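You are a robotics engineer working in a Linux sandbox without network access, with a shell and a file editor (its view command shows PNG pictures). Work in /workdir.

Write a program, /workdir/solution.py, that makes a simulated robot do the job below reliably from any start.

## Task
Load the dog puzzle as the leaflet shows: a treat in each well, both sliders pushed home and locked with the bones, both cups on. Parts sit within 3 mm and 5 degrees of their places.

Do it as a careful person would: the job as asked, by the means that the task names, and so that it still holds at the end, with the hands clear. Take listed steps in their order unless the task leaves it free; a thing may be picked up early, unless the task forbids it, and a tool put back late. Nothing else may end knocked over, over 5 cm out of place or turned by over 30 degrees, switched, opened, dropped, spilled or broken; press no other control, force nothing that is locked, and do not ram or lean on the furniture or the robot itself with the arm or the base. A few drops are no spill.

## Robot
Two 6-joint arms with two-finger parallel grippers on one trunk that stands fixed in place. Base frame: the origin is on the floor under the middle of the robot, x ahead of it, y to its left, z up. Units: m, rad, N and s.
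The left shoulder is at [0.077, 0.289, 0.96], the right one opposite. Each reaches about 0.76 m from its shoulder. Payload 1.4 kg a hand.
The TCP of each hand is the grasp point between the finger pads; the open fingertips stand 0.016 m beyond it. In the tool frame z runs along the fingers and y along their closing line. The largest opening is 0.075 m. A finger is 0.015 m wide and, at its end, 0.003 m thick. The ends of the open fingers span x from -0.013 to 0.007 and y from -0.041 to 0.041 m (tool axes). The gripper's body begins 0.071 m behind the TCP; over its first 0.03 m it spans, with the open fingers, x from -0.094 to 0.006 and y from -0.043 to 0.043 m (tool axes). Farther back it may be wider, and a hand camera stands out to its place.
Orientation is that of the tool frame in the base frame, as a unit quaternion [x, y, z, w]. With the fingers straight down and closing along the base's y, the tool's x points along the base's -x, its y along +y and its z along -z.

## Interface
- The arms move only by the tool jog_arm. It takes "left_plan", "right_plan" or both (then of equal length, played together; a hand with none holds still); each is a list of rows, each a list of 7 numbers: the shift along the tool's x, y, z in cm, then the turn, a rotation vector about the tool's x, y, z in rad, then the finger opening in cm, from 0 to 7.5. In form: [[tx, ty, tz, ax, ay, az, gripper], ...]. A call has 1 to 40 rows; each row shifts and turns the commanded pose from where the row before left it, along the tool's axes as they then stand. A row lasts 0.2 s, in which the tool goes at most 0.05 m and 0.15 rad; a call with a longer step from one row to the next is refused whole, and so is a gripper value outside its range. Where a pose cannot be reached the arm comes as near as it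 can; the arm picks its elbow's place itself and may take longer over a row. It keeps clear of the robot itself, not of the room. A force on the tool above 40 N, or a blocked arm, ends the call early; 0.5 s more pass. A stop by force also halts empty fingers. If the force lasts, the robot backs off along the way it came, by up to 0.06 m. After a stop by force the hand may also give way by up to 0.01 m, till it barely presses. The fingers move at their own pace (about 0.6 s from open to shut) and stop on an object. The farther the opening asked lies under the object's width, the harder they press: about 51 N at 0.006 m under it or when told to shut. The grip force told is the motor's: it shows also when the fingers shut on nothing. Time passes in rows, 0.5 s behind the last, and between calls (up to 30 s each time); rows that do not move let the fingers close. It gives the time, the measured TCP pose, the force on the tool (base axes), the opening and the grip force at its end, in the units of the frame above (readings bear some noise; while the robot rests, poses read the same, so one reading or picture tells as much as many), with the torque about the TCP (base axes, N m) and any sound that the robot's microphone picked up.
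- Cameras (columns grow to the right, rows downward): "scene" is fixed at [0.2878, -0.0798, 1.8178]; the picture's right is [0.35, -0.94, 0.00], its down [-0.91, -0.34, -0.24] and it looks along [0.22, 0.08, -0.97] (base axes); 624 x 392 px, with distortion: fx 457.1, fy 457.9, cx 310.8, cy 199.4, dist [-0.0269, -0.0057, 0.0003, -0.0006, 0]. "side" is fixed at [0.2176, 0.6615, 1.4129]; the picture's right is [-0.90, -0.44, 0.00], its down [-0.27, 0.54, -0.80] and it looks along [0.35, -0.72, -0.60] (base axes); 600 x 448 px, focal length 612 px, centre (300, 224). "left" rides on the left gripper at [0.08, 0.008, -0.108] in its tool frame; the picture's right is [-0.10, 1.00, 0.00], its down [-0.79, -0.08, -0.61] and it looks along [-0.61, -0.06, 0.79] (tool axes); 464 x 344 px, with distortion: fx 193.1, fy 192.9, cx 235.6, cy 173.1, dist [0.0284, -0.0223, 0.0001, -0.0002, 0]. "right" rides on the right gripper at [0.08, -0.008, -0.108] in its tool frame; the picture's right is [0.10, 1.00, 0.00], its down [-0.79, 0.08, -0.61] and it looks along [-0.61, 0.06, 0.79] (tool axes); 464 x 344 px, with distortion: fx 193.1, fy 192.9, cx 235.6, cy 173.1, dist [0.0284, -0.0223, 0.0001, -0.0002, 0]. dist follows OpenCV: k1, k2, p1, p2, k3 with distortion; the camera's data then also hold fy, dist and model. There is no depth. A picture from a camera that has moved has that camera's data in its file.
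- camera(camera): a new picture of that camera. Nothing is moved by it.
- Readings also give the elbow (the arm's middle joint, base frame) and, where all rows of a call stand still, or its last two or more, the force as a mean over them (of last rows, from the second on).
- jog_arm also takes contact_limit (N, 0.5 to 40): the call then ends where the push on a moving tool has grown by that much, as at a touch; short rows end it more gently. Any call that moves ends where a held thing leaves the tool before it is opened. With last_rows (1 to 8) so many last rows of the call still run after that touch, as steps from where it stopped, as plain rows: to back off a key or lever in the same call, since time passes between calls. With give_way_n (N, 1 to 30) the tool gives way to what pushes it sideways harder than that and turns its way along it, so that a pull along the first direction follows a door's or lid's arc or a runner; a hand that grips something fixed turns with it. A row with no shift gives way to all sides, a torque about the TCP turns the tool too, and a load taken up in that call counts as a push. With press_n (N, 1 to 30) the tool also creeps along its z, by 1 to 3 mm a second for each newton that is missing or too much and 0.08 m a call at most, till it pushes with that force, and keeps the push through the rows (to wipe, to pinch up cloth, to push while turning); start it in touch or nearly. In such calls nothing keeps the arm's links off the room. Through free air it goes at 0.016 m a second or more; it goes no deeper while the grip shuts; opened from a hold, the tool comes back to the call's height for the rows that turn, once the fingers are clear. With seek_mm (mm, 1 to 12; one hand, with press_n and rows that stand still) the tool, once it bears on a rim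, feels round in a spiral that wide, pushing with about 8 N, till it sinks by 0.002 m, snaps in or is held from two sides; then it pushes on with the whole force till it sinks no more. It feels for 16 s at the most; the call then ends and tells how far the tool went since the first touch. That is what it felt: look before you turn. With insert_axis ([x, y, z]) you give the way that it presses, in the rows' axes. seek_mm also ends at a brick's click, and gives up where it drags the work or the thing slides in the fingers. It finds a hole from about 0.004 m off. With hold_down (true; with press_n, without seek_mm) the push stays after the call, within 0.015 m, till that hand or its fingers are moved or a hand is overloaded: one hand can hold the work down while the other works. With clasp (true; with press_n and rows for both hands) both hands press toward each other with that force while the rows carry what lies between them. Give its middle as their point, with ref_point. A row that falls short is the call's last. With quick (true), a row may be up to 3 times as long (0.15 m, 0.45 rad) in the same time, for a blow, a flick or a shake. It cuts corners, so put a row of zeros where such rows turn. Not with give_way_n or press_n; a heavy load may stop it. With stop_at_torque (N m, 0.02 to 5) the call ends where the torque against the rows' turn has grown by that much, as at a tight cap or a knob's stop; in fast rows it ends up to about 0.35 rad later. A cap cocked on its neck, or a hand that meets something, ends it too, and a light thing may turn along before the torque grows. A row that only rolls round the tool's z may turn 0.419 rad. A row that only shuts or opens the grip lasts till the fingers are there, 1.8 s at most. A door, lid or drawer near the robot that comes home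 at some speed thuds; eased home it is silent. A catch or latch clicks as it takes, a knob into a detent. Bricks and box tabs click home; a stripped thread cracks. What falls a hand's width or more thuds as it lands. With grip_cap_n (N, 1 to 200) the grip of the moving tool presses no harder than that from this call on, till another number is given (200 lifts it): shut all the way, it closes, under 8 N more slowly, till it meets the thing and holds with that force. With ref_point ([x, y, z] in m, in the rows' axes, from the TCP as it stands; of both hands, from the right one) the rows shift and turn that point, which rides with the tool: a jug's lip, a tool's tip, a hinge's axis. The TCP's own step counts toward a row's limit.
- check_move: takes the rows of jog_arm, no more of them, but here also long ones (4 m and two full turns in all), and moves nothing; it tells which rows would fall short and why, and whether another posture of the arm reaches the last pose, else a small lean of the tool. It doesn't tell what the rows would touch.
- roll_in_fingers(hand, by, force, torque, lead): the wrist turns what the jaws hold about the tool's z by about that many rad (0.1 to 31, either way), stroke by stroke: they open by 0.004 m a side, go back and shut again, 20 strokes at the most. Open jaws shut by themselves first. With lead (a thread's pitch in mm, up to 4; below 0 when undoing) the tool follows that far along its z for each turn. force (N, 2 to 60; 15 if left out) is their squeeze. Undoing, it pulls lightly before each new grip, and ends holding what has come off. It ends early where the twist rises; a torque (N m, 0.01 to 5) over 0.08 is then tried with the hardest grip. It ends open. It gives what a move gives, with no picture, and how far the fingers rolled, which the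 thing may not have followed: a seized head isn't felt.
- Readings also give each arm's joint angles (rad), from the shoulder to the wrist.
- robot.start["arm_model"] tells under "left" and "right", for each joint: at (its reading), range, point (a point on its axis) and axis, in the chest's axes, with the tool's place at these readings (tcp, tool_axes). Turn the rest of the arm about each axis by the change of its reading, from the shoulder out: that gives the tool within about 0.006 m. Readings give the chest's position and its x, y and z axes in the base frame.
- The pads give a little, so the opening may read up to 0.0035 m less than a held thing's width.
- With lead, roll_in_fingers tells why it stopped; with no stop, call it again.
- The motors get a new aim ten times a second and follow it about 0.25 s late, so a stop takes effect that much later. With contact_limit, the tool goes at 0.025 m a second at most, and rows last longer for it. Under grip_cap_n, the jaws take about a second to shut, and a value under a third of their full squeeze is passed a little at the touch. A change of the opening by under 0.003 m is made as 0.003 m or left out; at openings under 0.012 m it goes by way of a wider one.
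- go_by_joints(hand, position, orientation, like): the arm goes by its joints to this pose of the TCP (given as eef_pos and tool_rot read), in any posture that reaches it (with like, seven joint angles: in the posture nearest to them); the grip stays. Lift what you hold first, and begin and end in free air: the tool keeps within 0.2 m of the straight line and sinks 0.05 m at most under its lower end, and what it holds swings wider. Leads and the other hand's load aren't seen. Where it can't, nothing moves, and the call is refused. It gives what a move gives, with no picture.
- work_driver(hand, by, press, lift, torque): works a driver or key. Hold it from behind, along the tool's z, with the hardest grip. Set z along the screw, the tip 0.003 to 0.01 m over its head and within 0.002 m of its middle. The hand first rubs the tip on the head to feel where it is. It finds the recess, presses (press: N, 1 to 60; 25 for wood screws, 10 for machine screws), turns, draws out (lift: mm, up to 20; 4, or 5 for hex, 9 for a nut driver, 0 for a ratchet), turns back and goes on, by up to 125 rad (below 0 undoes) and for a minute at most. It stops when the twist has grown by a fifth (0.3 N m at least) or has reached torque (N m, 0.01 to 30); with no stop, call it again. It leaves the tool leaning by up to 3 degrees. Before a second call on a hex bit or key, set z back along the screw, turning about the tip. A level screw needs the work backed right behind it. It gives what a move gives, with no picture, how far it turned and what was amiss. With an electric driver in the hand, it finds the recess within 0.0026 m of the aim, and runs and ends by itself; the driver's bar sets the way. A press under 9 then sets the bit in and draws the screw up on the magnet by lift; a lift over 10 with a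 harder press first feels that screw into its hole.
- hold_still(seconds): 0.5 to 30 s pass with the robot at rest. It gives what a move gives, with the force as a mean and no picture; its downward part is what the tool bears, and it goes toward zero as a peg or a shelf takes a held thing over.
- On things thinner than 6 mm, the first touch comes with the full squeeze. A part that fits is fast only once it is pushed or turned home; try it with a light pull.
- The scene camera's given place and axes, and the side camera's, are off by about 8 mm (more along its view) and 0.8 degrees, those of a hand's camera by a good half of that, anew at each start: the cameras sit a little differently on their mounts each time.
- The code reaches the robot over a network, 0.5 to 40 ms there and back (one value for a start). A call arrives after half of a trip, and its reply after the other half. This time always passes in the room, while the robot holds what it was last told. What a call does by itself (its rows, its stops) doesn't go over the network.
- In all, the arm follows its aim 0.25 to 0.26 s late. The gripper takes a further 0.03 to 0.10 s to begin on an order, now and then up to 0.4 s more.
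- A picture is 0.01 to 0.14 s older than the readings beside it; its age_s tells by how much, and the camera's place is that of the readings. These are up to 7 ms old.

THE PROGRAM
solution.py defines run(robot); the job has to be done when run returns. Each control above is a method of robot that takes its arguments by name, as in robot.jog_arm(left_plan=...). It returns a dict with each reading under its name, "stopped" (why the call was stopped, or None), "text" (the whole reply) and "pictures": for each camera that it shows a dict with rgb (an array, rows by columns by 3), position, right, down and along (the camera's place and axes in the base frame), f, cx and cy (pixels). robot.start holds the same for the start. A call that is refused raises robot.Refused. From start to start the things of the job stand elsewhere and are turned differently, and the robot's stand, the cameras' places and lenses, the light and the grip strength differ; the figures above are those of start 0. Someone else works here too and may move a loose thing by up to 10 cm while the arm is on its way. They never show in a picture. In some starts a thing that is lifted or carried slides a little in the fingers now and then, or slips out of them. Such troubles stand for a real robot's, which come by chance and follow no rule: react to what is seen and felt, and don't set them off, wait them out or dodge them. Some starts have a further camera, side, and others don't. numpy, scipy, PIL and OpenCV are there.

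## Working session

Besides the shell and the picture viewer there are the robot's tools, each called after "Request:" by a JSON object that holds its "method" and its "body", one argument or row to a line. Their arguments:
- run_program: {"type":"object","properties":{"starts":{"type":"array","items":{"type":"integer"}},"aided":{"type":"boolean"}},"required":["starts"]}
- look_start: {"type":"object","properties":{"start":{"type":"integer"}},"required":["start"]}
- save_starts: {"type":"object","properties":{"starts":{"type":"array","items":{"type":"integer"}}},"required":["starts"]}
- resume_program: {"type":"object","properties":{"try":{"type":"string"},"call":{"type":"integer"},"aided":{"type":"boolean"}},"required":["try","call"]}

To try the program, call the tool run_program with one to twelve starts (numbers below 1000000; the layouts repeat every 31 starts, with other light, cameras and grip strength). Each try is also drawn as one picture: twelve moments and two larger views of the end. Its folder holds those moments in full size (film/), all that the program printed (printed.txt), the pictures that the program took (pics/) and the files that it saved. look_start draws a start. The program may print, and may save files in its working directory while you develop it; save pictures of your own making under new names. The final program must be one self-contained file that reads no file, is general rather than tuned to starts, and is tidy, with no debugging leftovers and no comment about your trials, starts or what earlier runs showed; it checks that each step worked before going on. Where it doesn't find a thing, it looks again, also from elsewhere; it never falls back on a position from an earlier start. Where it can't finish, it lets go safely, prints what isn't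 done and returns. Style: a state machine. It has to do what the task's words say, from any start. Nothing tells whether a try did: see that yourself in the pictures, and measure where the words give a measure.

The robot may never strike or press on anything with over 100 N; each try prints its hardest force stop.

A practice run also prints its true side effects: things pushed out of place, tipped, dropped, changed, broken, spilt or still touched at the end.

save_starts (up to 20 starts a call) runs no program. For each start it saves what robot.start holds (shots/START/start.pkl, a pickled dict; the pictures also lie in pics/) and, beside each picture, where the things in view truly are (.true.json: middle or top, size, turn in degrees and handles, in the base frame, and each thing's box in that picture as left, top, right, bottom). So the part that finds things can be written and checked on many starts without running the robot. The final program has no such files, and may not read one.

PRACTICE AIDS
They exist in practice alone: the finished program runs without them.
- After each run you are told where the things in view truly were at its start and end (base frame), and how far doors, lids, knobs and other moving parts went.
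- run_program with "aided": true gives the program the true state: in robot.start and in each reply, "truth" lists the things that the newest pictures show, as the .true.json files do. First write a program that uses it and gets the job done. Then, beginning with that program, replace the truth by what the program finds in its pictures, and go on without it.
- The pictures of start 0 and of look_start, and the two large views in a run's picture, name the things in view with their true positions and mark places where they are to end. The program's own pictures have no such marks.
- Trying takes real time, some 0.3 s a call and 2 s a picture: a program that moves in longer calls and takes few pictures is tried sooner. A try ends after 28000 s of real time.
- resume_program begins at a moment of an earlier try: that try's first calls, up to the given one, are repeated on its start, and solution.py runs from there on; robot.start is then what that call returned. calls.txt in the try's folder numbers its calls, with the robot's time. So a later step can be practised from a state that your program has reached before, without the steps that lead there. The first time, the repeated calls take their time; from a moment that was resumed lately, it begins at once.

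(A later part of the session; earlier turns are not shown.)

```bash
cd /workdir && cat src/80_job.py
```

```text
# ---------------------------------------------------------------- the job

LOOSE_FIT = [5 * DEG] * 3 + [20 * MM] * 3
SCENE_ERROR = [0.9 * DEG] * 3 + [9 * MM, 9 * MM, 14 * MM]
PARKED = np.array([0.55, 0.0, 1.9, 1.1, 0.0, 0.0])
EMPTY = 8 * MM                  # fingers nearer than this hold nothing
MOST_VISITS = 16                # of one state, with no slot done in between


class State(Enum):
    SURVEY = auto()
    CALIBRATE = auto()
    CHOOSE = auto()
    SEARCH = auto()
    APPROACH = auto()
    GRASP = auto()
    LIFT = auto()
    CARRY = auto()
    SET_DOWN = auto()
    INSERT = auto()
    RELEASE = auto()
    INSPECT = auto()
    PUSH = auto()
    CENTRE = auto()
    REVIEW = auto()
    RECOVER = auto()
    FINISH = auto()
    DONE = auto()


class Job:
    """The state machine. Each state has a method of its name, which gives the next state."""

    def __init__(self, robot):
        self.robot = robot
        self.belief = Belief()
        self.world = World(self.belief)
        self.arms = [Arm(robot, side, self.belief) for side in ("left", "right")]
        self.arm = None             # the arm that is out over the table
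        self.scene_camera = None
        self.calibrated = self.reviewed = self.giving_up = False
        self.board_seen = False     # in the last picture by a hand
        self.plan = None
        self.held = None            # the pose of the held part in the tool's frame
        self.taken = None           # the same, as it was when the part was taken or had last slid
        self.slot = None            # the slot that is being worked on
        self.target = None          # where the held part goes: on the board if to a slot, else in the base frame
        self.last_place = None      # where a part went missing
        self.visits = Counter()

    def run(self, state=State.SURVEY):
        while state is not State.DONE:
            self.visits[state] += 1
            if self.visits[state] > MOST_VISITS:
                state = State.FINISH
            try:
                state = getattr(self, state.name.lower())()
            except (Trouble, self.robot.Refused) as trouble:
                print(f"{state.name.lower()} ended early: {trouble}")
                state = State.RECOVER

    # ------------------------------------------------------------ moving

    def hanging(self):
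        """Points of the hand and of what it holds, in the tool's frame."""
        return OPEN_HAND if self.held is None else np.vstack([OPEN_HAND, carry(self.held, self.plan.thing.kind.corners)])

    def over(self, goal, extra=0.0):
        """The pose above a goal at which the hand and its load clear everything."""
        return raised(goal, self.world.ceiling() + extra - carry(goal, self.hanging())[:, 2].min())

    def rise(self):
        arm = self.arm
        if self.over(arm.pose())[2, 3] > arm.pose()[2, 3]:
            arm.move(self.over(arm.pose(), 3 * MM))
        if not arm.aim_known:
            arm.go_by_joints(arm.joints)

    def travel(self, goal, opening=None):
        self.rise()
        if opening is not None:
            self.arm.opening = opening
        self.arm.follow(high_road(self.arm, goal, self.hanging(), self.world.ceiling()))

    def park(self):
        if self.arm is not None:
            self.travel(self.arm.pose(joints=PARKED * (-self.arm.mirror, 1, 1, 1, 1, 1)))
        self.arm = None

    def use(self, arm):
        if arm is not self.arm:
            self.park()
        self.arm = arm

    def steer(self, aim, tolerance):
        """Bring the tool to the pose that aim(picture) gives, with a new picture after each move."""
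        for _ in range(3):
            goal = aim(self.look())
            if self.arm.is_at(goal, 1.2 * tolerance):
                return
            self.arm.settle(goal, tolerance)

    def stroke(self, starts, ends, costs):
        """Draw the shut fingertips over the board, along the handiest of some strokes."""
        board = self.belief.board()
        costs = [costs + 2 * (arm is not self.arm)
                 + sum(stance_costs(self.world, arm, board @ tools, SHUT_HAND, self.slot) for tools in (starts, ends))
                 for arm in self.arms]
        if np.min(costs) > 3 * BLOCKED_COST:
            raise Trouble(f"no room for the fingers at the {self.slot.name}")
        index, *which = np.unravel_index(np.argmin(costs), np.shape(costs))
        start, end = starts[tuple(which)], ends[tuple(which)]
        self.use(self.arms[index])
        self.travel(self.over(board @ start), WIDE_OPEN)
        self.look()
        if not self.board_seen or apart(board, self.belief.board())[0] > 4 * MM:
            return
        board = self.belief.board()
        self.arm.grip(0, 10)
        self.arm.move(board @ raised(start, 8 * MM))
        self.arm.move(board @ start, pace=0.004, free=False)
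        self.arm.move(board @ end, pace=0.006, free=False)
        if self.slot.kind is SLIDER:
            self.arm.move(board @ between(end, start, 12 * MM / gap_between(start, end)), free=False)
        self.rise()

    # ------------------------------------------------------------ looking

    def look(self):
        """A picture by the working hand. Where it shows the board, it puts the belief right."""
        arm, belief = self.arm, self.belief
        picture = arm.look()
        others = self.world.blockers(picture)
        if self.held is not None:
            others += bodies(self.plan.thing.kind, inv(arm.lens()) @ self.held)

        def predict(state):
            return inv(arm.pose(state) @ arm.lens(state)) @ belief.board(state)

        seen = predict(belief.mean)
        fit = Fit(seen)
        if picture.shows(carry(seen, BOARD_EDGES[:, :3]), others).sum() > 150:
            fit = fit_board(picture, seen, (6, 4, 3, 2, 2), LOOSE_FIT, others)
            if fit.share < 0.7:
                wide = (18, 14, 10, 7, 5, 3, 2, 2)
                fit = max(fit, fit_board(picture, seen, wide, LOOSE_FIT, others),
                          search_board(picture, belief.board()[:2, 3], (0.3, 0.3), wide, LOOSE_FIT, others),
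                          key=lambda fit: fit.agree)
        self.board_seen = fit.agree > 90 and fit.share > 0.55
        if self.board_seen:
            noise = inv(fit.information + np.eye(6)) + np.diag(np.square([0.04 * DEG] * 3 + [0.1 * MM] * 3))
            if not belief.update(predict, fit, noise, 40):
                belief.put_board(picture.camera @ fit.seen)
                belief.loosen(arm.index[WANDER], 0.004)
                belief.update(predict, fit, noise)
        picture.camera, picture.board = arm.pose() @ arm.lens(), belief.board()
        return picture

    def look_at(self, place, distance, slant, earlier=()):
        """A picture of a place from above, or None where no hand gets there."""
        holding = self.held is not None
        found = viewpoint(self.world, [self.arm] if holding else self.arms, self.arm, place, distance, slant, earlier)
        if found is None:
            return None
        self.use(found[0])
        self.travel(found[1], None if holding else WIDE_OPEN)
        return self.look()

    def check_hold(self, picture):
        """See that the part is still in the fingers, and fit it anew, for it may have slid."""
        if self.arm.read("opening") < EMPTY:
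            raise Trouble("the fingers are empty")
        lens, kind = self.arm.lens(), self.plan.thing.kind
        anchor, spins = inv(lens) @ shift(PAD), bool(kind.period)

        def fit_from(slip, *sigma):
            guess = anchor @ from_twist(slip) @ shift(-PAD) @ self.taken
            return fit_part(picture, kind, guess, (5, 3, 2, 2), np.repeat([DEG, MM], 3) * sigma, anchor)

        fit = fit_from(np.zeros(6), 0.3, 0.7, 0.3 + 3 * spins, 0.7, 0.5, 0.5)
        if fit.merit < SURE:
            steps = [step for step in np.diag([0, 0.2, 0.2 * spins, 4 * MM, 0, 4 * MM]) if step.any()]
            slid = best_fit(fit_from(slip, 1, 4, 0.5 + 6 * spins, 2, 0.7, 1.5)
                            for slip in [np.zeros(6)] + [sign * step for sign in (1, -1, 2, -2) for step in steps])
            if slid.merit > fit.merit + 0.15:
                fit, self.taken = slid, lens @ slid.seen
        if fit.merit > LIKELY:
            self.held = lens @ fit.seen

    # ------------------------------------------------------------ what is next

    def open_slots(self):
        """The slots that the leaflet's present step still lacks."""
        todo = [slot for slot in self.world.slots if not slot.done]
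        return [slot for slot in todo if slot.kind is todo[0].kind]

    def berths(self, kind, aside=False):
        """Where a part may go next. Going by way of the table costs more each time."""
        slots = [] if aside else slot_berths(self.world, self.open_slots())
        return slots + spot_berths(self.world, self.arms, kind, slots, RELAY_COST * (1 + self.visits[State.SET_DOWN]))

    # ------------------------------------------------------------ the states

    def survey(self):
        """With the hands out of the way, find the board, the tray and the parts in the scene camera's picture."""
        for arm in self.arms:
            if not self.calibrated or arm is self.arm:
                self.arm = arm
                self.park()
        world, picture = self.world, Picture(self.robot.camera(camera="scene")["pictures"]["scene"])
        if self.scene_camera is not None:
            picture.camera = self.scene_camera
        level = [0.2 * DEG, 0.2 * DEG, 5 * DEG, 20 * MM, 20 * MM, 0.2 * MM if self.scene_camera is not None else 10 * MM]
        fit = search_board(picture, REGION_MIDDLE, REGION_HALF, (6, 4, 3, 2), level)
        if fit.agree < 150:
            return State.SURVEY
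        board = picture.camera @ fit.seen
        distance, angle = apart(board, self.belief.board())
        if not self.calibrated:
            self.belief.put_board(board)
            return State.CALIBRATE
        if self.scene_camera is None:
            board = self.belief.board()
            fit = fit_board(picture, fit.seen, (3, 2, 2), SCENE_ERROR, anchor=np.eye(4), prior=inv(picture.told) @ board)
            picture.camera = self.scene_camera = board @ inv(fit.seen)
        elif distance > 4 * MM or angle > 2 * DEG:
            self.belief.put_board(board)
        world.map_table(picture)
        world.loose = ([thing for thing in world.loose if world.from_board(thing.pose[:3, 3]) < 0]
                       + world.candidates(picture, REGION_MIDDLE, REGION_HALF, 1.6 * MM))
        return State.CHOOSE

    def calibrate(self):
        """Each hand looks at the board from several sides, which shows how its readings are off."""
        stances = [(0, 15, 0, 0.15), (70, 5, 8, 0.11), (0, 30, -10, 0.10), (-70, 5, -8, 0.11), (0, 0, 10, 0.09)]
        for arm in reversed(self.arms):
            self.use(arm)
            for roll, tilt, sway, height in stances:
                middle = self.belief.board()[:3, 3]
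                out = (middle - arm.base[:3, 3]) * (1, 1, 0)
                matrix = (about(2, np.arctan2(out[1], out[0])) @ about(1, -tilt * DEG) @ about(0, sway * DEG)
                          @ about(2, roll * DEG) @ DOWNWARD)
                views = [pose(matrix, middle + height * UP - 0.03 * matrix[:, 0] - back * unit(out))
                         for back in np.arange(0, 0.5, 0.02)]
                view = next((view for view in views if arm.reaches(view, 0.2) and view[0, 3] < 0.55), None)
                if view is None:
                    continue
                self.travel(view, WIDE_OPEN)
                fingers = fit_fingers(self.look(), inv(arm.lens()), arm.read("opening"))
                if fingers.share > 0.6:
                    self.belief.update(lambda state: inv(arm.lens(state)), fingers,
                                       np.diag(np.square([1, 1, 1, 1.5 * MM, 0.5 * MM, 1.5 * MM])), 40)
        self.calibrated = True
        return State.SURVEY

    def choose(self):
        """Take the next step of the leaflet, with the handiest part, arm and grasp."""
        world, slots = self.world, self.open_slots()
        if not slots:
            return State.FINISH if self.reviewed else State.REVIEW
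        if self.giving_up:
            return State.FINISH
        self.slot = next((slot for slot in slots if slot.part is not None), None)
        if self.slot is not None:
            return State.INSPECT
        things = [thing for thing in world.loose if thing.kind is slots[0].kind
                  and (thing.score >= 0.8 or all(gap_between(snag, thing.pose) > 0.025 for snag in world.snags))]
        if not things:
            return State.SEARCH if self.arm is None else State.SURVEY
        berths = self.berths(slots[0].kind)
        self.plan = best_plan(world, self.arms, things, berths)
        if self.plan.cost > BLOCKED_COST:
            self.plan = make_way(world, self.arms, self.plan, berths)
        return State.APPROACH if self.plan.cost < 4 * BLOCKED_COST else State.SEARCH

    def search(self):
        """Look for a missing part with the hands' cameras, from where it was last outwards."""
        world, kind = self.world, self.open_slots()[0].kind
        first = self.last_place if self.last_place is not None else np.r_[REGION_MIDDLE, TABLE_Z]
        grid = [np.array([x, y, TABLE_Z]) for x in np.arange(0.3, 0.75, 0.13) for y in np.arange(-0.39, 0.45, 0.13)]
        for place in sorted([np.r_[first[:2], TABLE_Z]] + grid, key=lambda place: norm(place - first)):
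            picture = None if map_value(world.clutter, place) > 0.06 else self.look_at(place, 0.14, 0)
            if picture is not None and any(thing.kind is kind for on_board in (False, True)
                                           for thing in world.scan(picture, place[:2], 0.09, on_board)):
                return State.CHOOSE
        return State.FINISH

    def approach(self):
        """Go over the part and see that it is where it was, and what stands round it."""
        world, plan = self.world, self.plan
        self.use(plan.arm)
        self.last_place = plan.thing.pose[:3, 3]
        hover = self.over(plan.thing.pose @ plan.grasp, 10 * MM)
        self.travel(hover, WIDE_OPEN)
        same = [thing for thing in world.scan(self.look(), self.last_place[:2], 0.08)
                if thing.kind is plan.thing.kind and norm(thing.pose[:3, 3] - self.last_place) < 0.03]
        if not same:
            world.snags.append(hover)
            world.loose = [thing for thing in world.loose if thing is not plan.thing]
            return State.SURVEY
        self.plan = plan = best_plan(world, self.arms, same, self.berths(plan.thing.kind, plan.aside), 5)
        distance, angle = apart(hover, self.over(plan.thing.pose @ plan.grasp, 10 * MM))
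        if plan.cost > 4 * BLOCKED_COST:
            return State.CHOOSE
        return State.GRASP if plan.arm is self.arm and distance < 0.025 and angle < 25 * DEG else State.APPROACH

    def grasp(self):
        arm, plan, thing = self.arm, self.plan, self.plan.thing
        goal = thing.pose @ plan.grasp

        def aim(picture):
            if not self.world.track(picture, thing) or gap_between(goal, thing.pose @ plan.grasp) > 12 * MM:
                raise Trouble(f"the {thing.kind.name} is not between the fingers")
            return thing.pose @ plan.grasp

        self.world.snags.append(goal)
        arm.grip(plan.width + LOOSE_GRIP)
        arm.lower(self.over(goal), goal)
        self.steer(aim, 1.5 * MM)
        arm.grip(0, HOLDS[thing.kind].force)
        if not EMPTY < arm.read("opening") < plan.width + 4 * MM:
            arm.grip(plan.width + LOOSE_GRIP)
            raise Trouble(f"the fingers did not close on the {thing.kind.name}")
        self.world.snags.pop()
        self.world.loose.remove(thing)
        self.held = inv(arm.pose()) @ thing.pose
        self.held = self.taken = shift(0, -carry(self.held, carry(plan.grasp, PAD))[1], 0) @ self.held
        return State.LIFT

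    def lift(self):
        self.rise()
        self.check_hold(self.look())
        return State.CARRY

    def carry(self):
        """Bring the part over its slot, or over a free spot if it has to be taken anew."""
        world, arm, kind = self.world, self.arm, self.plan.thing.kind
        points, options = hand_points(self.plan.width + HOLDS[kind].release), []
        for berth in self.berths(kind, self.plan.aside):
            frames = berth.frame @ pose(about(2, YAWS))
            costs = berth.costs + berth_costs(world, arm, berth, frames @ inv(self.held), points)
            options.append((costs.min(), berth.slot, frames[costs.argmin()]))
        cost, self.slot, frame = min(options, key=lambda option: option[0])
        if not np.isfinite(cost):
            self.slot, frame = None, world.standing(kind, self.plan.thing.pose)
        board = self.belief.board()
        self.travel(self.over(frame @ inv(self.held)))
        picture = self.look()
        self.check_hold(picture)
        if self.slot is None:
            self.target = frame
            picture.blockers += bodies(kind, inv(arm.lens()) @ self.held)
            crowded = any(gap_between(frame, thing.pose) < kind.radius + thing.kind.radius
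                          for thing in world.scan(picture, frame[:2, 3], 0.06))
            return State.CARRY if crowded or apart(board, self.belief.board())[0] > 10 * MM else State.SET_DOWN
        self.target = inv(board) @ frame
        if not self.board_seen:
            self.look_at(board[:3, 3], 0.14, 0)
            return State.CARRY
        return State.CARRY if apart(frame, self.belief.board() @ self.target)[0] > 6 * MM else State.INSERT

    def set_down(self):
        goal = self.target @ inv(self.held)
        self.arm.move(raised(goal, 8 * MM))
        self.arm.move(raised(goal, -3 * MM), pace=0.004, free=False)
        return State.RELEASE

    def insert(self):
        """Lower the part into its slot, and see that it went in."""
        arm, slot, tries = self.arm, self.slot, self.visits[State.INSERT] - 1

        def tool(part):
            return self.belief.board() @ part @ inv(self.held)

        def aim(picture):
            self.check_hold(picture)
            if not self.board_seen or norm(arm.miss(tool(steps[0]))) > 15 * MM:
                raise Trouble(f"the slot is not under the {slot.kind.name}")
            return tool(steps[0])

        steps = [self.target]
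        if slot.kind is not TREAT:
            closing = unit((self.target @ inv(self.held))[:3, 1] * (1, 1, 0))
            directions = [closing, -closing, np.cross(UP, closing), np.cross(closing, UP)]
            if slot.kind is SLIDER:
                directions = [unit(np.array([-0.45 * np.sign(slot.home[0, 3]), side, 0])) for side in (1, -1)]
            lean = 0 if slot.kind is BONE and not tries else LEAN
            ways = [way_in(slot, self.target, direction, lean) for direction in directions]
            costs = stance_costs(self.world, arm, tool(np.array(ways)[:, 2]), hand_points(arm.read("opening")))
            order = np.argsort(costs + 3 * (np.arange(len(ways)) > 1))
            steps = ways[order[tries % max(1, (costs < costs.min() + 10).sum())]]
        arm.lower(tool(steps[0]))
        self.steer(aim, (1.0 if slot.kind is TREAT else 1.3) * MM)
        if slot.kind is TREAT:
            return State.RELEASE
        for step in steps[1:]:
            arm.move(tool(step), pace=0.003, free=False)
        self.check_hold(self.look())
        if slot.misfit(inv(self.belief.board()) @ arm.pose() @ self.held, self.target[2, 3]) < 1.5:
            return State.RELEASE
        self.plan.aside = tries % 3 == 2
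        return State.LIFT

    def release(self):
        arm, thing = self.arm, self.plan.thing
        arm.grip(max(arm.read("opening"), self.plan.width) + HOLDS[thing.kind].release)
        thing.pose, self.held = arm.pose() @ self.held, None
        self.last_place = thing.pose[:3, 3]
        if self.slot is None:
            thing.pose = self.world.standing(thing.kind, thing.pose)
            self.world.loose.append(thing)
        else:
            self.slot.part = self.slot.entry
        self.rise()
        return State.CHOOSE

    def inspect(self):
        """See how the part lies in its slot; where in doubt, from other sides too."""
        slot, sightings, eyes = self.slot, [], []
        while len(eyes) < 3:
            place = carry(self.belief.board() @ slot.part, 0.6 * slot.kind.height * UP)
            picture = self.look_at(place, 0.07, 0 if slot.kind is TREAT else 30 * DEG, eyes)
            if picture is None:
                break
            eyes.append(picture.camera[:3, 3])
            merit, part = self.world.find_in_slot(picture, slot)
            if self.board_seen and merit > LIKELY:
                sightings.append((merit + 0.3 * slot.seats(part), part))
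                if slot.seats(part) or len(sightings) > 1:
                    break
        slot.part = max(sightings, key=lambda sighting: sighting[0])[1] if sightings else None
        if slot.part is None:
            return State.SURVEY
        if not slot.seats(slot.part):
            self.world.loose.append(Thing(slot.kind, self.belief.board() @ slot.part))
            slot.part = None
        elif slot.at_home(slot.part) or self.visits[State.CENTRE] > 4:
            slot.done = True
            self.visits.clear()
        else:
            return State.PUSH if slot.kind is SLIDER else State.CENTRE
        return State.CHOOSE

    def push(self):
        """Slide the slider home with the fingertips behind its knob, a little harder at each try."""
        slot, tools = self.slot, HOLDS[SLIDER].grasps
        way = unit((slot.home - slot.entry)[:3, 3])
        points = SHUT_HAND @ np.swapaxes(tools[..., :3, :3], -1, -2) + tools[..., None, :3, 3]
        ahead = np.where(points[..., 2] < SLIDER.height + 2 * MM, points @ way, 0).max(-1)
        touching = pose(about(2, 0 * ahead), -(ahead[..., None] + KNOB_RADIUS) * way) @ tools
        start = flat(slot.part[0, 3], *slot.home[1:3, 3]) @ shift(-8 * MM * way)
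        end = slot.home @ shift(min(1 + 4 * self.visits[State.PUSH], 16) * MM * way)
        self.stroke(start @ touching, end @ touching, (ahead / (8 * MM)) ** 2)
        slot.part = slot.home
        return State.INSPECT

    def centre(self):
        """Draw a treat to the middle of its well with the fingertips on its top."""
        slot = self.slot
        tools = raised(HOLDS[TREAT].grasps, TREAT.height - 6 * MM)
        start, end = shift(slot.part[:3, 3]), slot.home @ shift(1.2 * MM * unit((slot.home - slot.part)[:3, 3]))
        self.stroke(start @ tools, end @ tools, 0)
        return State.INSPECT

    def review(self):
        """Have the parts that a passing hand could have moved inspected once more."""
        self.reviewed = True
        for slot in self.world.slots:
            slot.done = slot.kind in (TREAT, SLIDER)
        return State.CHOOSE

    def recover(self):
        if self.arm is None:
            return State.SURVEY
        if self.held is not None and self.arm.read("opening") > EMPTY:
            return State.LIFT
        if self.held is not None:
            self.last_place, self.held = self.arm.pose()[:3, 3], None
        self.rise()
        return State.SURVEY

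    def finish(self):
        """Put down what is still held, take the hand away and tell how things stand."""
        first, self.giving_up = not self.giving_up, True
        if self.held is not None and first:
            self.plan.aside = True
            self.visits.clear()
            return State.LIFT
        with suppress(Trouble, self.robot.Refused):
            if self.held is not None:
                self.target = self.world.standing(self.plan.thing.kind, self.arm.pose() @ self.held)
                self.slot = None
                self.set_down()
                self.release()
            self.park()
        missing = [slot.name for slot in self.world.slots if not slot.done]
        print("Not done: " + ", ".join(missing) if missing else "The puzzle is loaded.")
        return State.DONE


def run(robot):
    Job(robot).run()
```

```bash
cd /workdir && cat dev/devtail.py dev/lib.py dev/ed.py dev/sum.sh dev/lg.sh dev/s.py dev/p1.py build.sh
```

```text
# ======== DEV ONLY
import pickle as _pk, time as _time, traceback as _tb, builtins as _bi, io as _io
np.set_printoptions(linewidth=200, suppress=True, precision=1)
_LOG = dict(calls=[], fits=[], states=[], text=[])
_ECHO = False
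def print(*a):
    s = ' '.join(str(x) for x in a); _LOG['text'].append(s)
    if _ECHO: _bi.print(s)
class _Rec:
    def __init__(s, r): s.r = r; s.start = r.start; s.Refused = r.Refused; s.npic = 0; s.clock = 0
    def __getattr__(s, name):
        f = getattr(s.r, name)
        def g(**k):
            o = f(**k); d = dict(o); d.pop('text', None) if 'press_n' not in k and not o.get('stopped') else None
            s.clock = o.get('clock', s.clock)
            if d.get('pictures'):
                s.npic += 1
                d['pictures'] = {n: {**p, 'rgb': cv2.imencode('.webp', np.asarray(p['rgb']), [cv2.IMWRITE_WEBP_QUALITY, 101])[1] if _KEEP else None} for n, p in d['pictures'].items()}
            _LOG['calls'].append((name, k, d))
            if o.get('stopped'): print('  !! stopped', o['stopped'])
            return o
        return g
_KEEP = False
def _snap(job):
    r = job.robot; job.robot = None
    for a in job.arms: a.robot = None; a.reply = {k: v for k, v in a.reply.items() if k not in ('pictures', 'truth', 'text')}
    f = _io.BytesIO(); P = _pk.Pickler(f); G = {id(globals()[n]): n for n in ('TREAT','SLIDER','BONE','CUP','Job','Arm','Belief','World','Thing','Slot','Plan')}
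    try: return _flatten(job, {})
    finally:
        job.robot = r
        for a in job.arms: a.robot = r
def _flatten(o, memo):
    if isinstance(o, Kind): return ('K', o.name)
    if isinstance(o, (Job, Arm, Belief, World, Thing, Slot, Plan, Lag)):
        if id(o) in memo: return ('R', id(o))
        memo[id(o)] = 1
        return ('O', type(o).__name__, id(o), {k: _flatten(v, memo) for k, v in vars(o).items()})
    if isinstance(o, list): return ('L', [_flatten(v, memo) for v in o])
    if isinstance(o, Counter): return ('C', {k.name: v for k, v in o.items()}, 'C')
    if isinstance(o, np.ndarray): return ('V', o.astype(np.float16) if o.size > 10000 else o.astype(np.float32) if o.size > 5000 else o.copy())
    return ('V', o)
def _restore(t, memo):
    if t[0] == 'K': return next(k for k in KINDS if k.name == t[1])
    if t[0] == 'R': return memo[t[1]]
    if t[0] == 'C': return Counter({State[k]: v for k, v in t[1].items()})
    if t[0] == 'L': return [_restore(v, memo) for v in t[1]]
    if t[0] == 'V': return t[1].astype(float) if isinstance(t[1], np.ndarray) and t[1].dtype.kind == 'f' else t[1]
    o = memo[t[2]] = object.__new__(globals()[t[1]])
    for k, v in t[3].items(): setattr(o, k, _restore(v, memo))
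    return o
def _wrap_state(name):
    f = getattr(Job, name)
    def g(s):
        import zlib
        _LOG['states'].append((len(_LOG['calls']), name, zlib.compress(_pk.dumps(_snap(s)), 1)))
        print(f'[{len(_LOG["states"])-1}] call {len(_LOG["calls"])} t={s.robot.clock:.0f} {name.upper()}')
        o = f(s)
        if name in ('choose', 'approach') and s.plan is not None and o in (State.APPROACH, State.GRASP):
            p = s.plan; T = p.thing.pose @ p.grasp
            print(f'    plan {p.cost:.1f} {p.arm.side} {p.thing.kind.name} {p.thing.pose[:3,3]*1000} tilt {np.degrees(np.arccos(min(1,-T[2,2]))):.0f} yaw {np.degrees(yaw_of(T))%360-180:.0f} w {p.width*1000:.0f}', 'ASIDE' if p.aside else '')
        if name == 'carry': print('    to', s.slot.name if s.slot else s.target[:3, 3] * 1000)
        if name == 'survey' and o is State.CHOOSE:
            print('    board', s.belief.board()[:2, 3] * 1000, round(yaw_of(s.belief.board()) / DEG, 1), 'tray', None if s.world.tray is None else s.world.tray[:2, 3] * 1000, ' '.join(f'{t.kind.name[0]}({t.pose[0,3]*1000:.0f},{t.pose[1,3]*1000:.0f}){t.score:.2f}' for t in s.world.loose))
        return o
    setattr(Job, name, g)
for _s in State:
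    if _s is not State.DONE: _wrap_state(_s.name.lower())
def _wrap_fit(name):
    f = globals()[name]
    def g(picture, *a, **k):
        o = f(picture, *a, **k); kind = a[0].name if isinstance(a[0], Kind) else name[4:]
        _LOG['fits'].append((len(_LOG['calls']) - 1, kind, a[1] if isinstance(a[0], Kind) else a[0], o.seen.astype(np.float32), o.agree, o.share, picture.camera, o.merit))
        return o
    globals()[name] = g
for _n in ('fit_board', 'fit_part', 'fit_fingers'): _wrap_fit(_n)
_look = Job.look
def _look2(s):
    A = s.arm; before = (A.pose() @ A.lens(), s.belief.board()); n = len(_LOG['fits']); p = _look(s)
    F = [f for f in _LOG['fits'][n:] if f[1] == 'board']; f = max(F, key=lambda f: f[4]) if F else None
    if s.board_seen:
        d = to_twist(inv(inv(before[1]) @ before[0]) @ inv(s.belief.board()) @ p.camera)
        print(f'    pic {len(_LOG["calls"])-1} board {f[4]} {f[5]:.2f} jump {norm(d[:3])/DEG:.2f}deg {norm(d[3:])/MM:.1f}mm' + (f' BOARD MOVED {apart(before[1], s.belief.board())[0]/MM:.0f}' if apart(before[1], s.belief.board())[0] > .003 else ''))
    else: print(f'    pic {len(_LOG["calls"])-1} no board' + (f' ({f[4]} {f[5]:.2f})' if f else ''))
    return p
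Job.look = _look2
_UN = np.repeat([DEG, MM], 3)
_ch = Job.check_hold
def _ch2(s, p):
    b = s.held; n = len(_LOG['fits']); _ch(s, p); F = _LOG['fits'][n:]; f = max(F, key=lambda f: f[7])
    t = f'    held {f[4]} m{f[7]:.2f} n{len(F)} {to_twist(shift(-PAD) @ s.held @ inv(b) @ shift(PAD)) / _UN}'
    if s.slot is not None and s.target is not None:
        o = to_twist(inv(s.target) @ inv(s.belief.board()) @ s.arm.pose() @ s.held) / _UN
        if norm(o[3:]) < 30: t += f' off {o}'
    print(t)
Job.check_hold = _ch2
_tr = World.track
def _tr2(s, p, t, *a):
    b = t.pose; n = len(_LOG['fits']); o = _tr(s, p, t, *a); F = _LOG['fits'][n:]
    if F: f = max(F, key=lambda f: f[7]); print(f'    track {t.kind.name} {b[:2,3]*1000} {"ok" if o else "NO"} {f[4]} m{f[7]:.2f} n{len(F)} {(t.pose-b)[:3,3]*1000} tilt {tilt_of(t.pose)/DEG:.1f}')
    return o
World.track = _tr2
_fs = World.find_in_slot
def _fs2(s, p, slot):
    m, part = _fs(s, p, slot); e = inv(s.belief.board() @ slot.home) @ p.camera
    print(f'    inslot {slot.name} m{m:.2f} {to_twist(inv(slot.home) @ part) / _UN} seats {slot.seats(part)} slant {np.degrees(np.arccos(unit(e[:3,3])[2])):.0f}'); return m, part
World.find_in_slot = _fs2
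_grip = Arm.grip
def _grip2(s, *a, **k):
    _grip(s, *a, **k); print(f'    grip {s.opening*1000:.1f} -> {s.read("opening")*1000:.1f} F {s.read("gripper_force")}')
Arm.grip = _grip2
_follow = Arm.follow
def _follow2(s, path, *a, **k):
    goal = s.pose(joints=path[-1]); _follow(s, path, *a, **k); d = s.pose()
    print(f'    move {s.side[0]} to {goal[:3,3]*1000} err {(d-goal)[:3,3]*1000} {apart(d,goal)[1]/DEG:.2f}deg F {s.read("force")} op {s.read("opening")*1000:.1f}')
Arm.follow = _follow2
def _verdict(r):
    T = r.camera(camera='scene').get('truth')
    if not T: return
    b = next(t for t in T if 'board' in t['name']); B = flat(*b['centre'][:2], .774, b['yaw'] * DEG); out = []; bad = 0
    seen = {}
    for n, k, o in _LOG['calls']:
        TT = o.get('truth') or []; bb = next((t for t in TT if 'board' in t['name']), None)
        for t in TT:
            if bb and 'treat' in t['name']:
                loc = carry(inv(flat(*bb['centre'][:2], .774, bb['yaw'] * DEG)), t['centre'])
                for sl in board_slots()[:4]:
                    d = norm((loc - sl.home[:3, 3])[:2]) / MM
                    if d < 12: seen[sl.name] = f't{d:.0f}' + ('!' if d > 3 or t['tilt'] > 5 else '')
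    out += list(seen.values()); bad += len(seen) < 4 or '!' in ''.join(out)
    for sl in board_slots():
        C = [(norm((carry(inv(B), t['centre']) - sl.home[:3, 3])[:2]) / MM, t) for t in T if sl.kind.name in t['name']]
        if sl.kind is TREAT: continue
        d, t = min(C, key=lambda c: c[0]) if C else (999, None)
        if t is None: out.append(sl.kind.name[0] + '?'); bad += 1; continue
        dz = t['foot_top_z'][0] / MM - 774 - sl.home[2, 3] / MM; yaw = wrap(t['yaw'] * DEG - yaw_of(B), np.pi) / DEG if sl.kind.period else 0
        ok = d < 2.5 and abs(dz) < 1.6 and t['tilt'] < 3 and abs(yaw) < 4.1; bad += not ok
        out.append(f'{sl.kind.name[0]}{d:.0f}/{yaw:.0f}' + ('' if ok else f'!z{dz:.0f}t{t["tilt"]}'))
    print('END truth', 'OK' if not bad else 'BAD', ' '.join(out))
_RESUME = None
_SKIP = ()
def run(robot):
    t0 = _time.process_time(); r = _Rec(robot)
    _LOG['start'] = {**robot.start, 'pictures': {n: {**p, 'rgb': np.asarray(p['rgb'])[::8, ::8].copy()} for n, p in robot.start.get('pictures', {}).items()}}
    try:
        if _RESUME:
            import zlib, base64
            job = _restore(_pk.loads(zlib.decompress(base64.b64decode(_RESUME[1]))), {}); job.robot = r
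            for a in job.arms: a.robot = r
            job.run(State[_RESUME[0].upper()])
        else:
            job = Job(r)
            for sl in job.world.slots: sl.done = sl.kind.name in _SKIP
            job.run()
        for a in job.arms: print(a.side, (a.errors() * 1000).round(1).tolist(), a.lag.terms * 1000)
    except Exception:
        print(_tb.format_exc())
    finally:
        try: _verdict(r)
        except Exception: print(_tb.format_exc())
        print(f'END cpu {_time.process_time()-t0:.0f}s clock {r.clock} calls {len(_LOG["calls"])} pics {r.npic}')
        if not _ECHO:
            open('log.txt', 'w').write('\n'.join(_LOG['text'])); _pk.dump(_LOG, open('log.pkl', 'wb'))
            _bi.print('\n'.join(t for t in _LOG['text'] if t.startswith(('END', 'Not', 'The', 'Trace')) or 'early' in t)[-500:])
import glob,pickle,sys,os,time
for _f in sorted(glob.glob('/workdir/src/*.py')): exec(compile(open(_f).read(),_f,'exec'))
np.set_printoptions(linewidth=200,suppress=True,precision=2)
from vis import mont,pics
def shot(i): return pickle.load(open(f'/workdir/shots/{i}/start.pkl','rb'))
def draw(pic,sets,c=None,r=50,s=360):
    if c is None: c=sets[0].mean(0)
    c=np.array(c,float); k=s/(2*r)
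    im=cv2.warpAffine(np.asarray(pic.data['rgb']),np.array([[k,0,s/2-k*c[0]],[0,k,s/2-k*c[1]]]),(s,s),flags=cv2.INTER_CUBIC)
    for uv,col in zip(sets,[(255,0,255),(0,0,255),(255,255,0),(255,0,0)]):
        for u in (uv-c)*k+s/2: cv2.circle(im,tuple(np.clip(u*16,-1e5,1e5).astype(int)),14,col,-1,cv2.LINE_AA,4)
    return im
import zlib
_t=open('/workdir/dev/devtail.py').read()
exec(_t[_t.index('def _restore'):_t.index('def _wrap_state')])
def U(o,h):
    s=-1 if h=='left' else 1; u=np.array(o[h+'_joint angles'])[[0,1,3,4,5,6]]; return np.array([s*u[0],u[1],u[2],u[3],s*(u[4]-np.pi/2),s*u[5]])
class Run:
    def __init__(s,name):
        s.dir=sorted(glob.glob(f'/workdir/runs/{name}*'))[0]; s.L=pickle.load(open(s.dir+'/log.pkl','rb')); s.calls=s.L['calls']; s.fits=s.L['fits']
        idx=[i for i,c in enumerate(s.calls) if c[0]=='camera']
        files=[f for f in sorted(glob.glob(s.dir+'/pics/*.png'),key=lambda f:int(os.path.basename(f).split('_')[0])) if not os.path.basename(f).startswith('000')]
        s.files=dict(zip(idx,files[-len(idx):])); s.idx=idx
    def cam(s,i): return s.calls[i][1]['camera']
    def data(s,i):
        p=dict(s.calls[i][2]['pictures'][s.cam(i)]); p['rgb']=cv2.imread(s.files[i])[...,::-1].copy(); return p
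    def job(s,k): return _restore(pickle.loads(zlib.decompress(s.L['states'][k][2])),{})
    def job_after(s,i): return s.job(next((k for k,x in enumerate(s.L['states']) if x[0]>i),len(s.L['states'])-1))
    def reply(s,i): return next(c[2] for c in s.calls[i::-1] if c[0]!='camera')
    def pic(s,i):
        p=Picture(s.data(i)); j=s.job_after(i); c=s.cam(i)
        if c in('left','right'):
            a=j.arms[c=='right']; a.joints=U(s.reply(i),c); p.camera=a.pose()@a.lens(); p.lens=a.lens()
            F=[f for f in s.fits if f[0]==i and f[1]!='fingers' and f[1]!='board']
            if F: p.camera=F[-1][6]
            p.blockers=[planes_of(x)@a.lens() for x in hand_pieces(s.reply(i)[c+'_opening'])]
        elif j.scene_camera is not None and c=='scene': p.camera=j.scene_camera
        return p
    def show(s,i,kinds=None,c=None,r=None,size=464,last=False):
        p=s.pic(i); K={k.name:k for k in KINDS}; sets=[]
        F=[f for f in s.fits if f[0]==i and f[1] in K and (kinds is None or f[1] in kinds)]
        if last: F=F[-1:]
        for f in F:
            k=K[f[1]]; pts=np.vstack([k.rims[::2,:3],silhouette(p,f[3],k.pieces)[0][::3]]); sets.append((p.project(carry(f[3],pts)),f))
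        if r: im=draw(p,[np.vstack([x for x,f in sets])] if sets else [],c if c is not None else sets[-1][0].mean(0) if sets else (235,190),r,size)
        else:
            im=p.data['rgb'].copy()
            for uv,f in sets:
                for u in uv: cv2.circle(im,tuple(np.clip(u*16,-1e5,1e5).astype(int)),8,(255,0,255),-1,cv2.LINE_AA,4)
                cv2.putText(im,f'{f[1][0]}{f[5]:.2f}',tuple(np.clip(uv.max(0),0,999).astype(int)),0,.35,(255,255,0))
        cv2.putText(im,f'{i}'+(f' {sets[-1][1][4]} {sets[-1][1][5]:.2f}' if r and sets else ''),(3,14),0,.5,(255,255,255),1,cv2.LINE_AA); return im
    def motions(s):
        out=[]; aim={}; base={h:shift(.06,y,.96) for h,y in(('left',.3),('right',-.3))}; q={}
        rd=U
        for i,(n,k,o) in enumerate(s.calls):
            if n=='go_by_joints':
                h=k['hand']; aim[h]=pose(Rotation.from_quat(k['orientation']).as_matrix(),k['position']); q[h]=rd(o,h)
            if n=='jog_arm':
                h='left' if 'left_plan' in k else 'right'
                if h not in aim: continue
                A=[inverse(inv(base[h])@aim[h])]
                for r in k[h+'_plan']: aim[h]=aim[h]@from_twist(np.r_[r[3:6],np.array(r[:3])/100]); A.append(inverse(inv(base[h])@aim[h]))
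                out.append((i,h,np.array(A),q[h],rd(o,h),o)); q[h]=rd(o,h)
                if o['stopped'] or 'press_n' in k: del aim[h]
        return out
def setpic(d):
    p=Picture({**d['data'],'rgb':cv2.imread(d['file'])[...,::-1].copy()}); p.camera=d['camera']; p.blockers=d['blockers']; return p
KN={k.name:k for k in KINDS}
def tpose(t): return flat(*t['centre'][:2],t['foot_top_z'][0],t['yaw']*DEG)
import os; os.chdir('/workdir')
def sub(f,a,b,n=1):
    f=next('src/'+x for x in os.listdir('src') if x.startswith(f)) if f.isdigit() else f
    s=open(f).read(); assert a in s,(f,a); open(f,'w').write(s.replace(a,b) if n==0 else s.replace(a,b,n))
#!/bin/sh
# sum.sh run [from to]: one line per CHOOSE
f=$(ls -d /workdir/runs/$1*|head -1)/log.txt
awk -v a=${2:-0} -v b=${3:-9999} '/^\[[0-9]+\]/{n=substr($1,2)+0} n>=a&&n<=b' $f | grep "^\[\|plan\|  to \|early\|inslot\|MOVED" | sed 's/^\[\([0-9]*\)\] call \([0-9]*\) t=[0-9]* \(...\).*/|\1\3/; s/  */ /g; s/\[ /[/g; s/ inslot [a-z ]* m/ m/; s/seats //; s/ slant.*//; s/\(-\?\)0\. /0 /g; s/ 74[04]\. *\]/]/; s/ tilt / t/; s/ yaw / y/; s/ plan//; s/ pic.*BOARD/ BOARD/; s/ ended early//; s/right/R/; s/left/L/' | tr -d '\n' | sed 's/|\([0-9]*CHO\)/\n\1/g; s/|[0-9]*\(LIF\|REL\|CAR\|SET\)/ \1/g' | cut -c1-330; echo
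#!/bin/sh
# lg.sh run from to : log between state numbers, without moves unless 4th arg
f=$(ls -d /workdir/runs/$1*|head -1)/log.txt
awk -v a=$2 -v b=$3 '/^\[[0-9]+\]/{n=substr($1,2)+0} n>=a&&n<=b' $f | ( [ -n "$4" ] && cat || grep -v "^    move" ) | sed 's/^    / /; s/  */ /g; s/\[ /[/g; s/ \]/]/g' | cut -c1-200
# s.py run i,j,k [r] : pictures with their fits
from lib import *
R=Run(sys.argv[1]); I=[int(x) for x in sys.argv[2].split(',')]; r=int(sys.argv[3]) if len(sys.argv)>3 else 0
def one(i):
    im=R.data(i)['rgb']
    if r: im=cv2.resize(im[max(0,195-r):195+r,max(0,235-r):235+r],(330,330),interpolation=cv2.INTER_CUBIC)
    im=np.ascontiguousarray(im); cv2.putText(im,str(i),(3,14),0,.5,(255,255,255),1); return im
mont([one(i) for i in I],4 if r else 3)
from lib import *
sys.path.insert(0,'..'); os.chdir('..')
from tab import truth
N={'liver treat':TREAT,'puzzle slider':SLIDER,'locking bone':BONE,'puzzle cup':CUP}
class FR: pass
for i in map(int,sys.argv[1:]):
    r=FR(); r.start=shot(i); J=Job(r); T=truth(i); W=J.world
    for t in T:
        P=flat(*t['centre'][:2],t['foot_top_z'][0],t['yaw']*DEG) if 'foot_top_z' in t else None
        if t['name']=='dog puzzle board': J.belief.put_board(P)
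        if t['name'] in N: W.loose.append(Thing(N[t['name']],P))
    W.map_table(Picture(r.start['pictures']['scene']))
    t=[t for t in T if 'tray' in t['name']][0]; W.tray=flat(*t['centre'][:2],.74,t['yaw']*DEG+np.pi/2)
    W.clutter[:, :60]=0; W.bare[:]=1
    s=f'{i}: '; t0=time.time()
    while J.open_slots() and len(s)<400:
        k=J.open_slots()[0].kind
        if not any(x.kind is k for x in W.loose): J.open_slots()[0].done=True; continue
        st=J.choose(); p=J.plan; G=p.thing.pose@p.grasp; k=p.thing.kind
        s+=f"{k.name[0]}{p.arm.side[0].upper()}{slant_of(G)/DEG:.0f}"+(f"w{p.width*1000:.0f}" if k is BONE else '')+f"({p.cost:.0f})"
        if st is not State.APPROACH: s+='FAIL'; break
        W.loose.remove(p.thing); opts=[]
        for b in J.berths(k,p.aside):
            fr=b.frame@pose(about(2,YAWS)); c=b.costs+berth_costs(W,p.arm,b,fr@p.grasp,hand_points(p.width+HOLDS[k].release)); opts.append((c.min(),b.slot,fr[c.argmin()]))
        c,sl,fr=min(opts,key=lambda o:o[0])
        if sl is None: p.thing.pose=fr; W.loose.append(p.thing); s+='!' if p.aside else '>'; J.visits[State.SET_DOWN]+=1
        else: sl.done=True; sl.part=sl.home; s+=' '; J.visits.clear()
    print(s,f'{time.time()-t0:.0f}s',flush=True)
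#!/bin/sh
# build.sh [dev]
cd /workdir
cat src/*.py > solution.py
[ "$1" = dev ] && cat dev/devtail.py >> solution.py
python3 -m py_compile solution.py; rm -rf __pycache__; wc -l solution.py
```

```bash
cd /workdir/dev && sh sum.sh 014_start22 | head -30; sh sum.sh 014_start13; grep -n "early\|stopped" ../runs/014_start22/log.txt | head -12; ls ../runs/014_start22
```

```text
|0SUR|1CAL BOARD MOVED 14 BOARD MOVED 4|2SUR
3CHO 3.3 L treat [431.2 -59.2] t14 y-40 w 23 |4APP 2.6 L treat [431.2 -55.9] t14 y-40 w 23 |5GRA LIF CAR to R treat in cup well|8INS REL
10CHO|11INS m0.83 [0 0 0 -3.7 -0.3 0 ] True|12CEN|13INS m0.86 [0 0 0 -2.8 -0.1 0 ] True|14CEN|15INS m0.85 [0 0 0 -1.5 1. 0 ] True
16CHO 4.4 R treat [448.5 -123.3] t21 y-10 w 23 |17APP 3.6 R treat [447.7 -124.6] t21 y-10 w 23 |18GRA LIF CAR to R treat in channel well|21INS REL
23CHO|24INS m0.78 [0 0 0 0 -2.8 0 ] True|25CENcentre: R hand out of reach, approached as far as the arm can|26REC|27SURsurvey: R hand out of reach, approached as far as the arm can|28REC|29SURsurvey: R hand out of reach, approached as far as the arm can|30REC|31SURsurvey: R hand out of reach, approached as far as the arm can|32R

|0SUR|1CAL BOARD MOVED 5 BOARD MOVED 3|2SUR
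3CHO 3.1 L treat [407.2 -48.] t7 y0 w 23 |4APP 2.5 L treat [406.2 -48.7] t7 y-0 w 23 |5GRA LIF CAR to L treat in channel well|8INS REL
10CHO|11INS m0.74 [0 0 0 -0.8 -1.2 0 ] True
12CHO 4.2 L treat [423.9 -105.5] t21 y-50 w 23 |13APP 3.7 L treat [424.3 -106.6] t21 y-50 w 23 |14GRA LIF CARcarry: stopped in row 15 (L hand): the held thing left the tool; the commanded pose is now the measured one|17REC|18SUR
19CHO 2.5 L treat [282.4 -48. 740 ] t0 y-60 w 23 |20APP 1.8 L treat [279.8 -48.2 740 ] t0 y-60 w 23 |21GRAgrasp: the treat is not between the fingers|22REC|23SUR
24CHO 2.5 L treat [236. -3.2 740 ] t0 y-60 w 23 |25APP 1.7 L treat [234.8 -4.3 740 ] t0 y-60 w 23 |26GRA LIF CAR to R treat in cup well|29INS BOARD MOVED 14insert: stopped in row 3 (L hand): the force on the tool passed its limit at 40 N (the readings are from after the stop); the commanded pose is now the measured one|30REC LIF
35CHO 1.7 L treat [279.1 40.1 740 ] t0 y-50 w 23 |36APP 1.7 L treat [278.2 39.3 740 ] t0 y-50 w 23 |37GRA LIF CAR to L treat in cup well|40INS REL
42CHO|43INS m0.84 [0 0 0 -0.7 0.8 0 ] True
44CHO 3.7 L treat [474.4 552. 740 ] t7 y0 w 23 |45APP|46SUR
47CHO 4.7 R treat [421.6 -158.4] t21 y20 w 23 |48APP 4.4 R treat [424. -159.7] t21 y20 w 23 |49GRA LIF CAR to R treat in cup well|52INS REL
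54CHO|55INS m0.95 [0 0 0 0.7 -1.9 0 ] True|56CEN|57INS m0.95 [0 0 0 0.5 -1.1 0 ] True
58CHO 7.5 R treat [408.6 -213.2] t0 y0 w 23 |59APP 6.8 R treat [409.6 -213.3] t0 y0 w 23 |60GRA LIF CAR to [280 40] SET REL
65CHO 4.5 L treat [279.8 42.5 740 ] t21 y-50 w 23 |66APP 4.0 L treat [280.2 40.9 740 ] t21 y-50 w 23 |67GRA LIF CAR to R treat in channel well|70INS REL
72CHO|73INS m0.76 [0 0 0 0.8 1.1 0 ] True
74CHO 3.6 L slider [493. -65.6] t21 y-41 w 17 |75APP 3.0 L slider [492.9 -65.9] t21 y-41 w 17 |76GRA LIF CAR to R slider|79INS REL
81CHO|82INS m0.57 [0 0 0 -57.6 0.9 0 ] True|83PUS|84INS m0.64 [0 0 0 0.3 -2. 0 ] True
85CHO 4.1 R slider [492.9 -201.9] t0 y-30 w 17 |86APP 3.6 R slider [492.7 -202.6] t0 y-30 w 17 |87GRA LIF CAR to [320 0] SET REL
92CHO 1.1 L slider [319.5 0.5 740 ] t7 y-70 w 17 |93APP 0.5 L slider [318.6 -0.3 740 ] t7 y-70 w 17 |94GRA LIF CAR to L slider|97INS REL
99CHO|100INS m0.81 [0 0 0.1 58.1 0.5 0 ] True|101PUS|102INS m0.78 [0 0 0.5 0.3 -0.2 0 ] True
103CHO 6.0 R bone [480.1 -134.5] t0 y0 w 45 |104APP 5.3 R bone [480.4 -133.3] t0 y0 w 45 |105GRA LIF CAR to [280 60] SET REL
110CHO 2.8 L bone [279.6 59.1 740 ] t7 y-80 w 45 |111APP 2.0 L bone [279.7 60.8 740 ] t7 y-80 w 45 |112GRA LIF CAR to L bone|115INS REL
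117CHO|118INS m0.73 [0 0 0.1 0 -0.8 0 ] True
119CHO 12.2 R bone [661.6 -188.8 740 ] t35 y20 w 24 |120APP 12.7 R bone [661.5 -188.7 740 ] t35 y23 w 24 |121GRA LIF CAR to [320 -60] SET REL
126CHO 4.0 L bone [321.7 -56.9 740 ] t21 y-50 w 45 |127APP 3.6 L bone [321.5 -55.7 740 ] t21 y-47 w 45 |128GRA LIF CAR to R bone|131INS LIF CAR to R bone|134INS REL
136CHO|137INS m0.72 [0 0 0.1 0.3 -0.5 0 ] True
138CHO 3.3 R cup [563.7 -192.9] t21 y10 w 18 |139APP 2.7 R cup [565.3 -192.8 744.1] t21 y10 w 18 |140GRA LIF CAR to R cup|143INS LIF CAR to R cup|146INS LIF CAR to R cup|149INS REL
151CHO|152INS m0.73 [0 0 0 -1.6 0.8 0 ] True
153CHO 5.5 R cup [565.7 -72.1 744.1] t21 y30 w 18 |154APP 5.0 R cup [565.8 -72.9] t21 y30 w 18 |155GRA LIF CAR to [340 20] SET REL
160CHO 0.9 L cup [341.2 21.9 740 ] t0 y-40 w 18 |161APP 0.1 L cup [339.9 21.6 740 ] t0 y-40 w 18 |162GRA LIF CAR to L cup|165INS REL
167CHO|168INS m0.74 [0 0 0 1.2 -0.9 0 ] True
169CHO|170REV
171CHO|172INS m0.70 [0 0 -0.1 -0.1 -0.6 0 ] True
173CHO|174INS m0.70 [0 0 -0.2 0.1 -0.6 0 ] True
175CHO|176INS m0.72 [0 0 0 1.2 -0.9 0 ] True
177CHO|178INS m0.78 [0 0 0 -1.1 0.6 0 ] True
179CHO|180FIN

161:centre ended early: right hand out of reach, approached as far as the arm can
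164:survey ended early: right hand out of reach, approached as far as the arm can
167:survey ended early: right hand out of reach, approached as far as the arm can
170:survey ended early: right hand out of reach, approached as far as the arm can
173:survey ended early: right hand out of reach, approached as far as the arm can
176:survey ended early: right hand out of reach, approached as far as the arm can
179:survey ended early: right hand out of reach, approached as far as the arm can
182:survey ended early: right hand out of reach, approached as far as the arm can
185:survey ended early: right hand out of reach, approached as far as the arm can
188:survey ended early: right hand out of reach, approached as far as the arm can
191:survey ended early: right hand out of reach, approached as far as the arm can
193:  !! stopped stopped (right hand): the arm was blocked (hand on the robot's body); the commanded pose is now the measured one
calls.txt
film
film.png
log.pkl
log.txt
pics
printed.txt
solution.py
```

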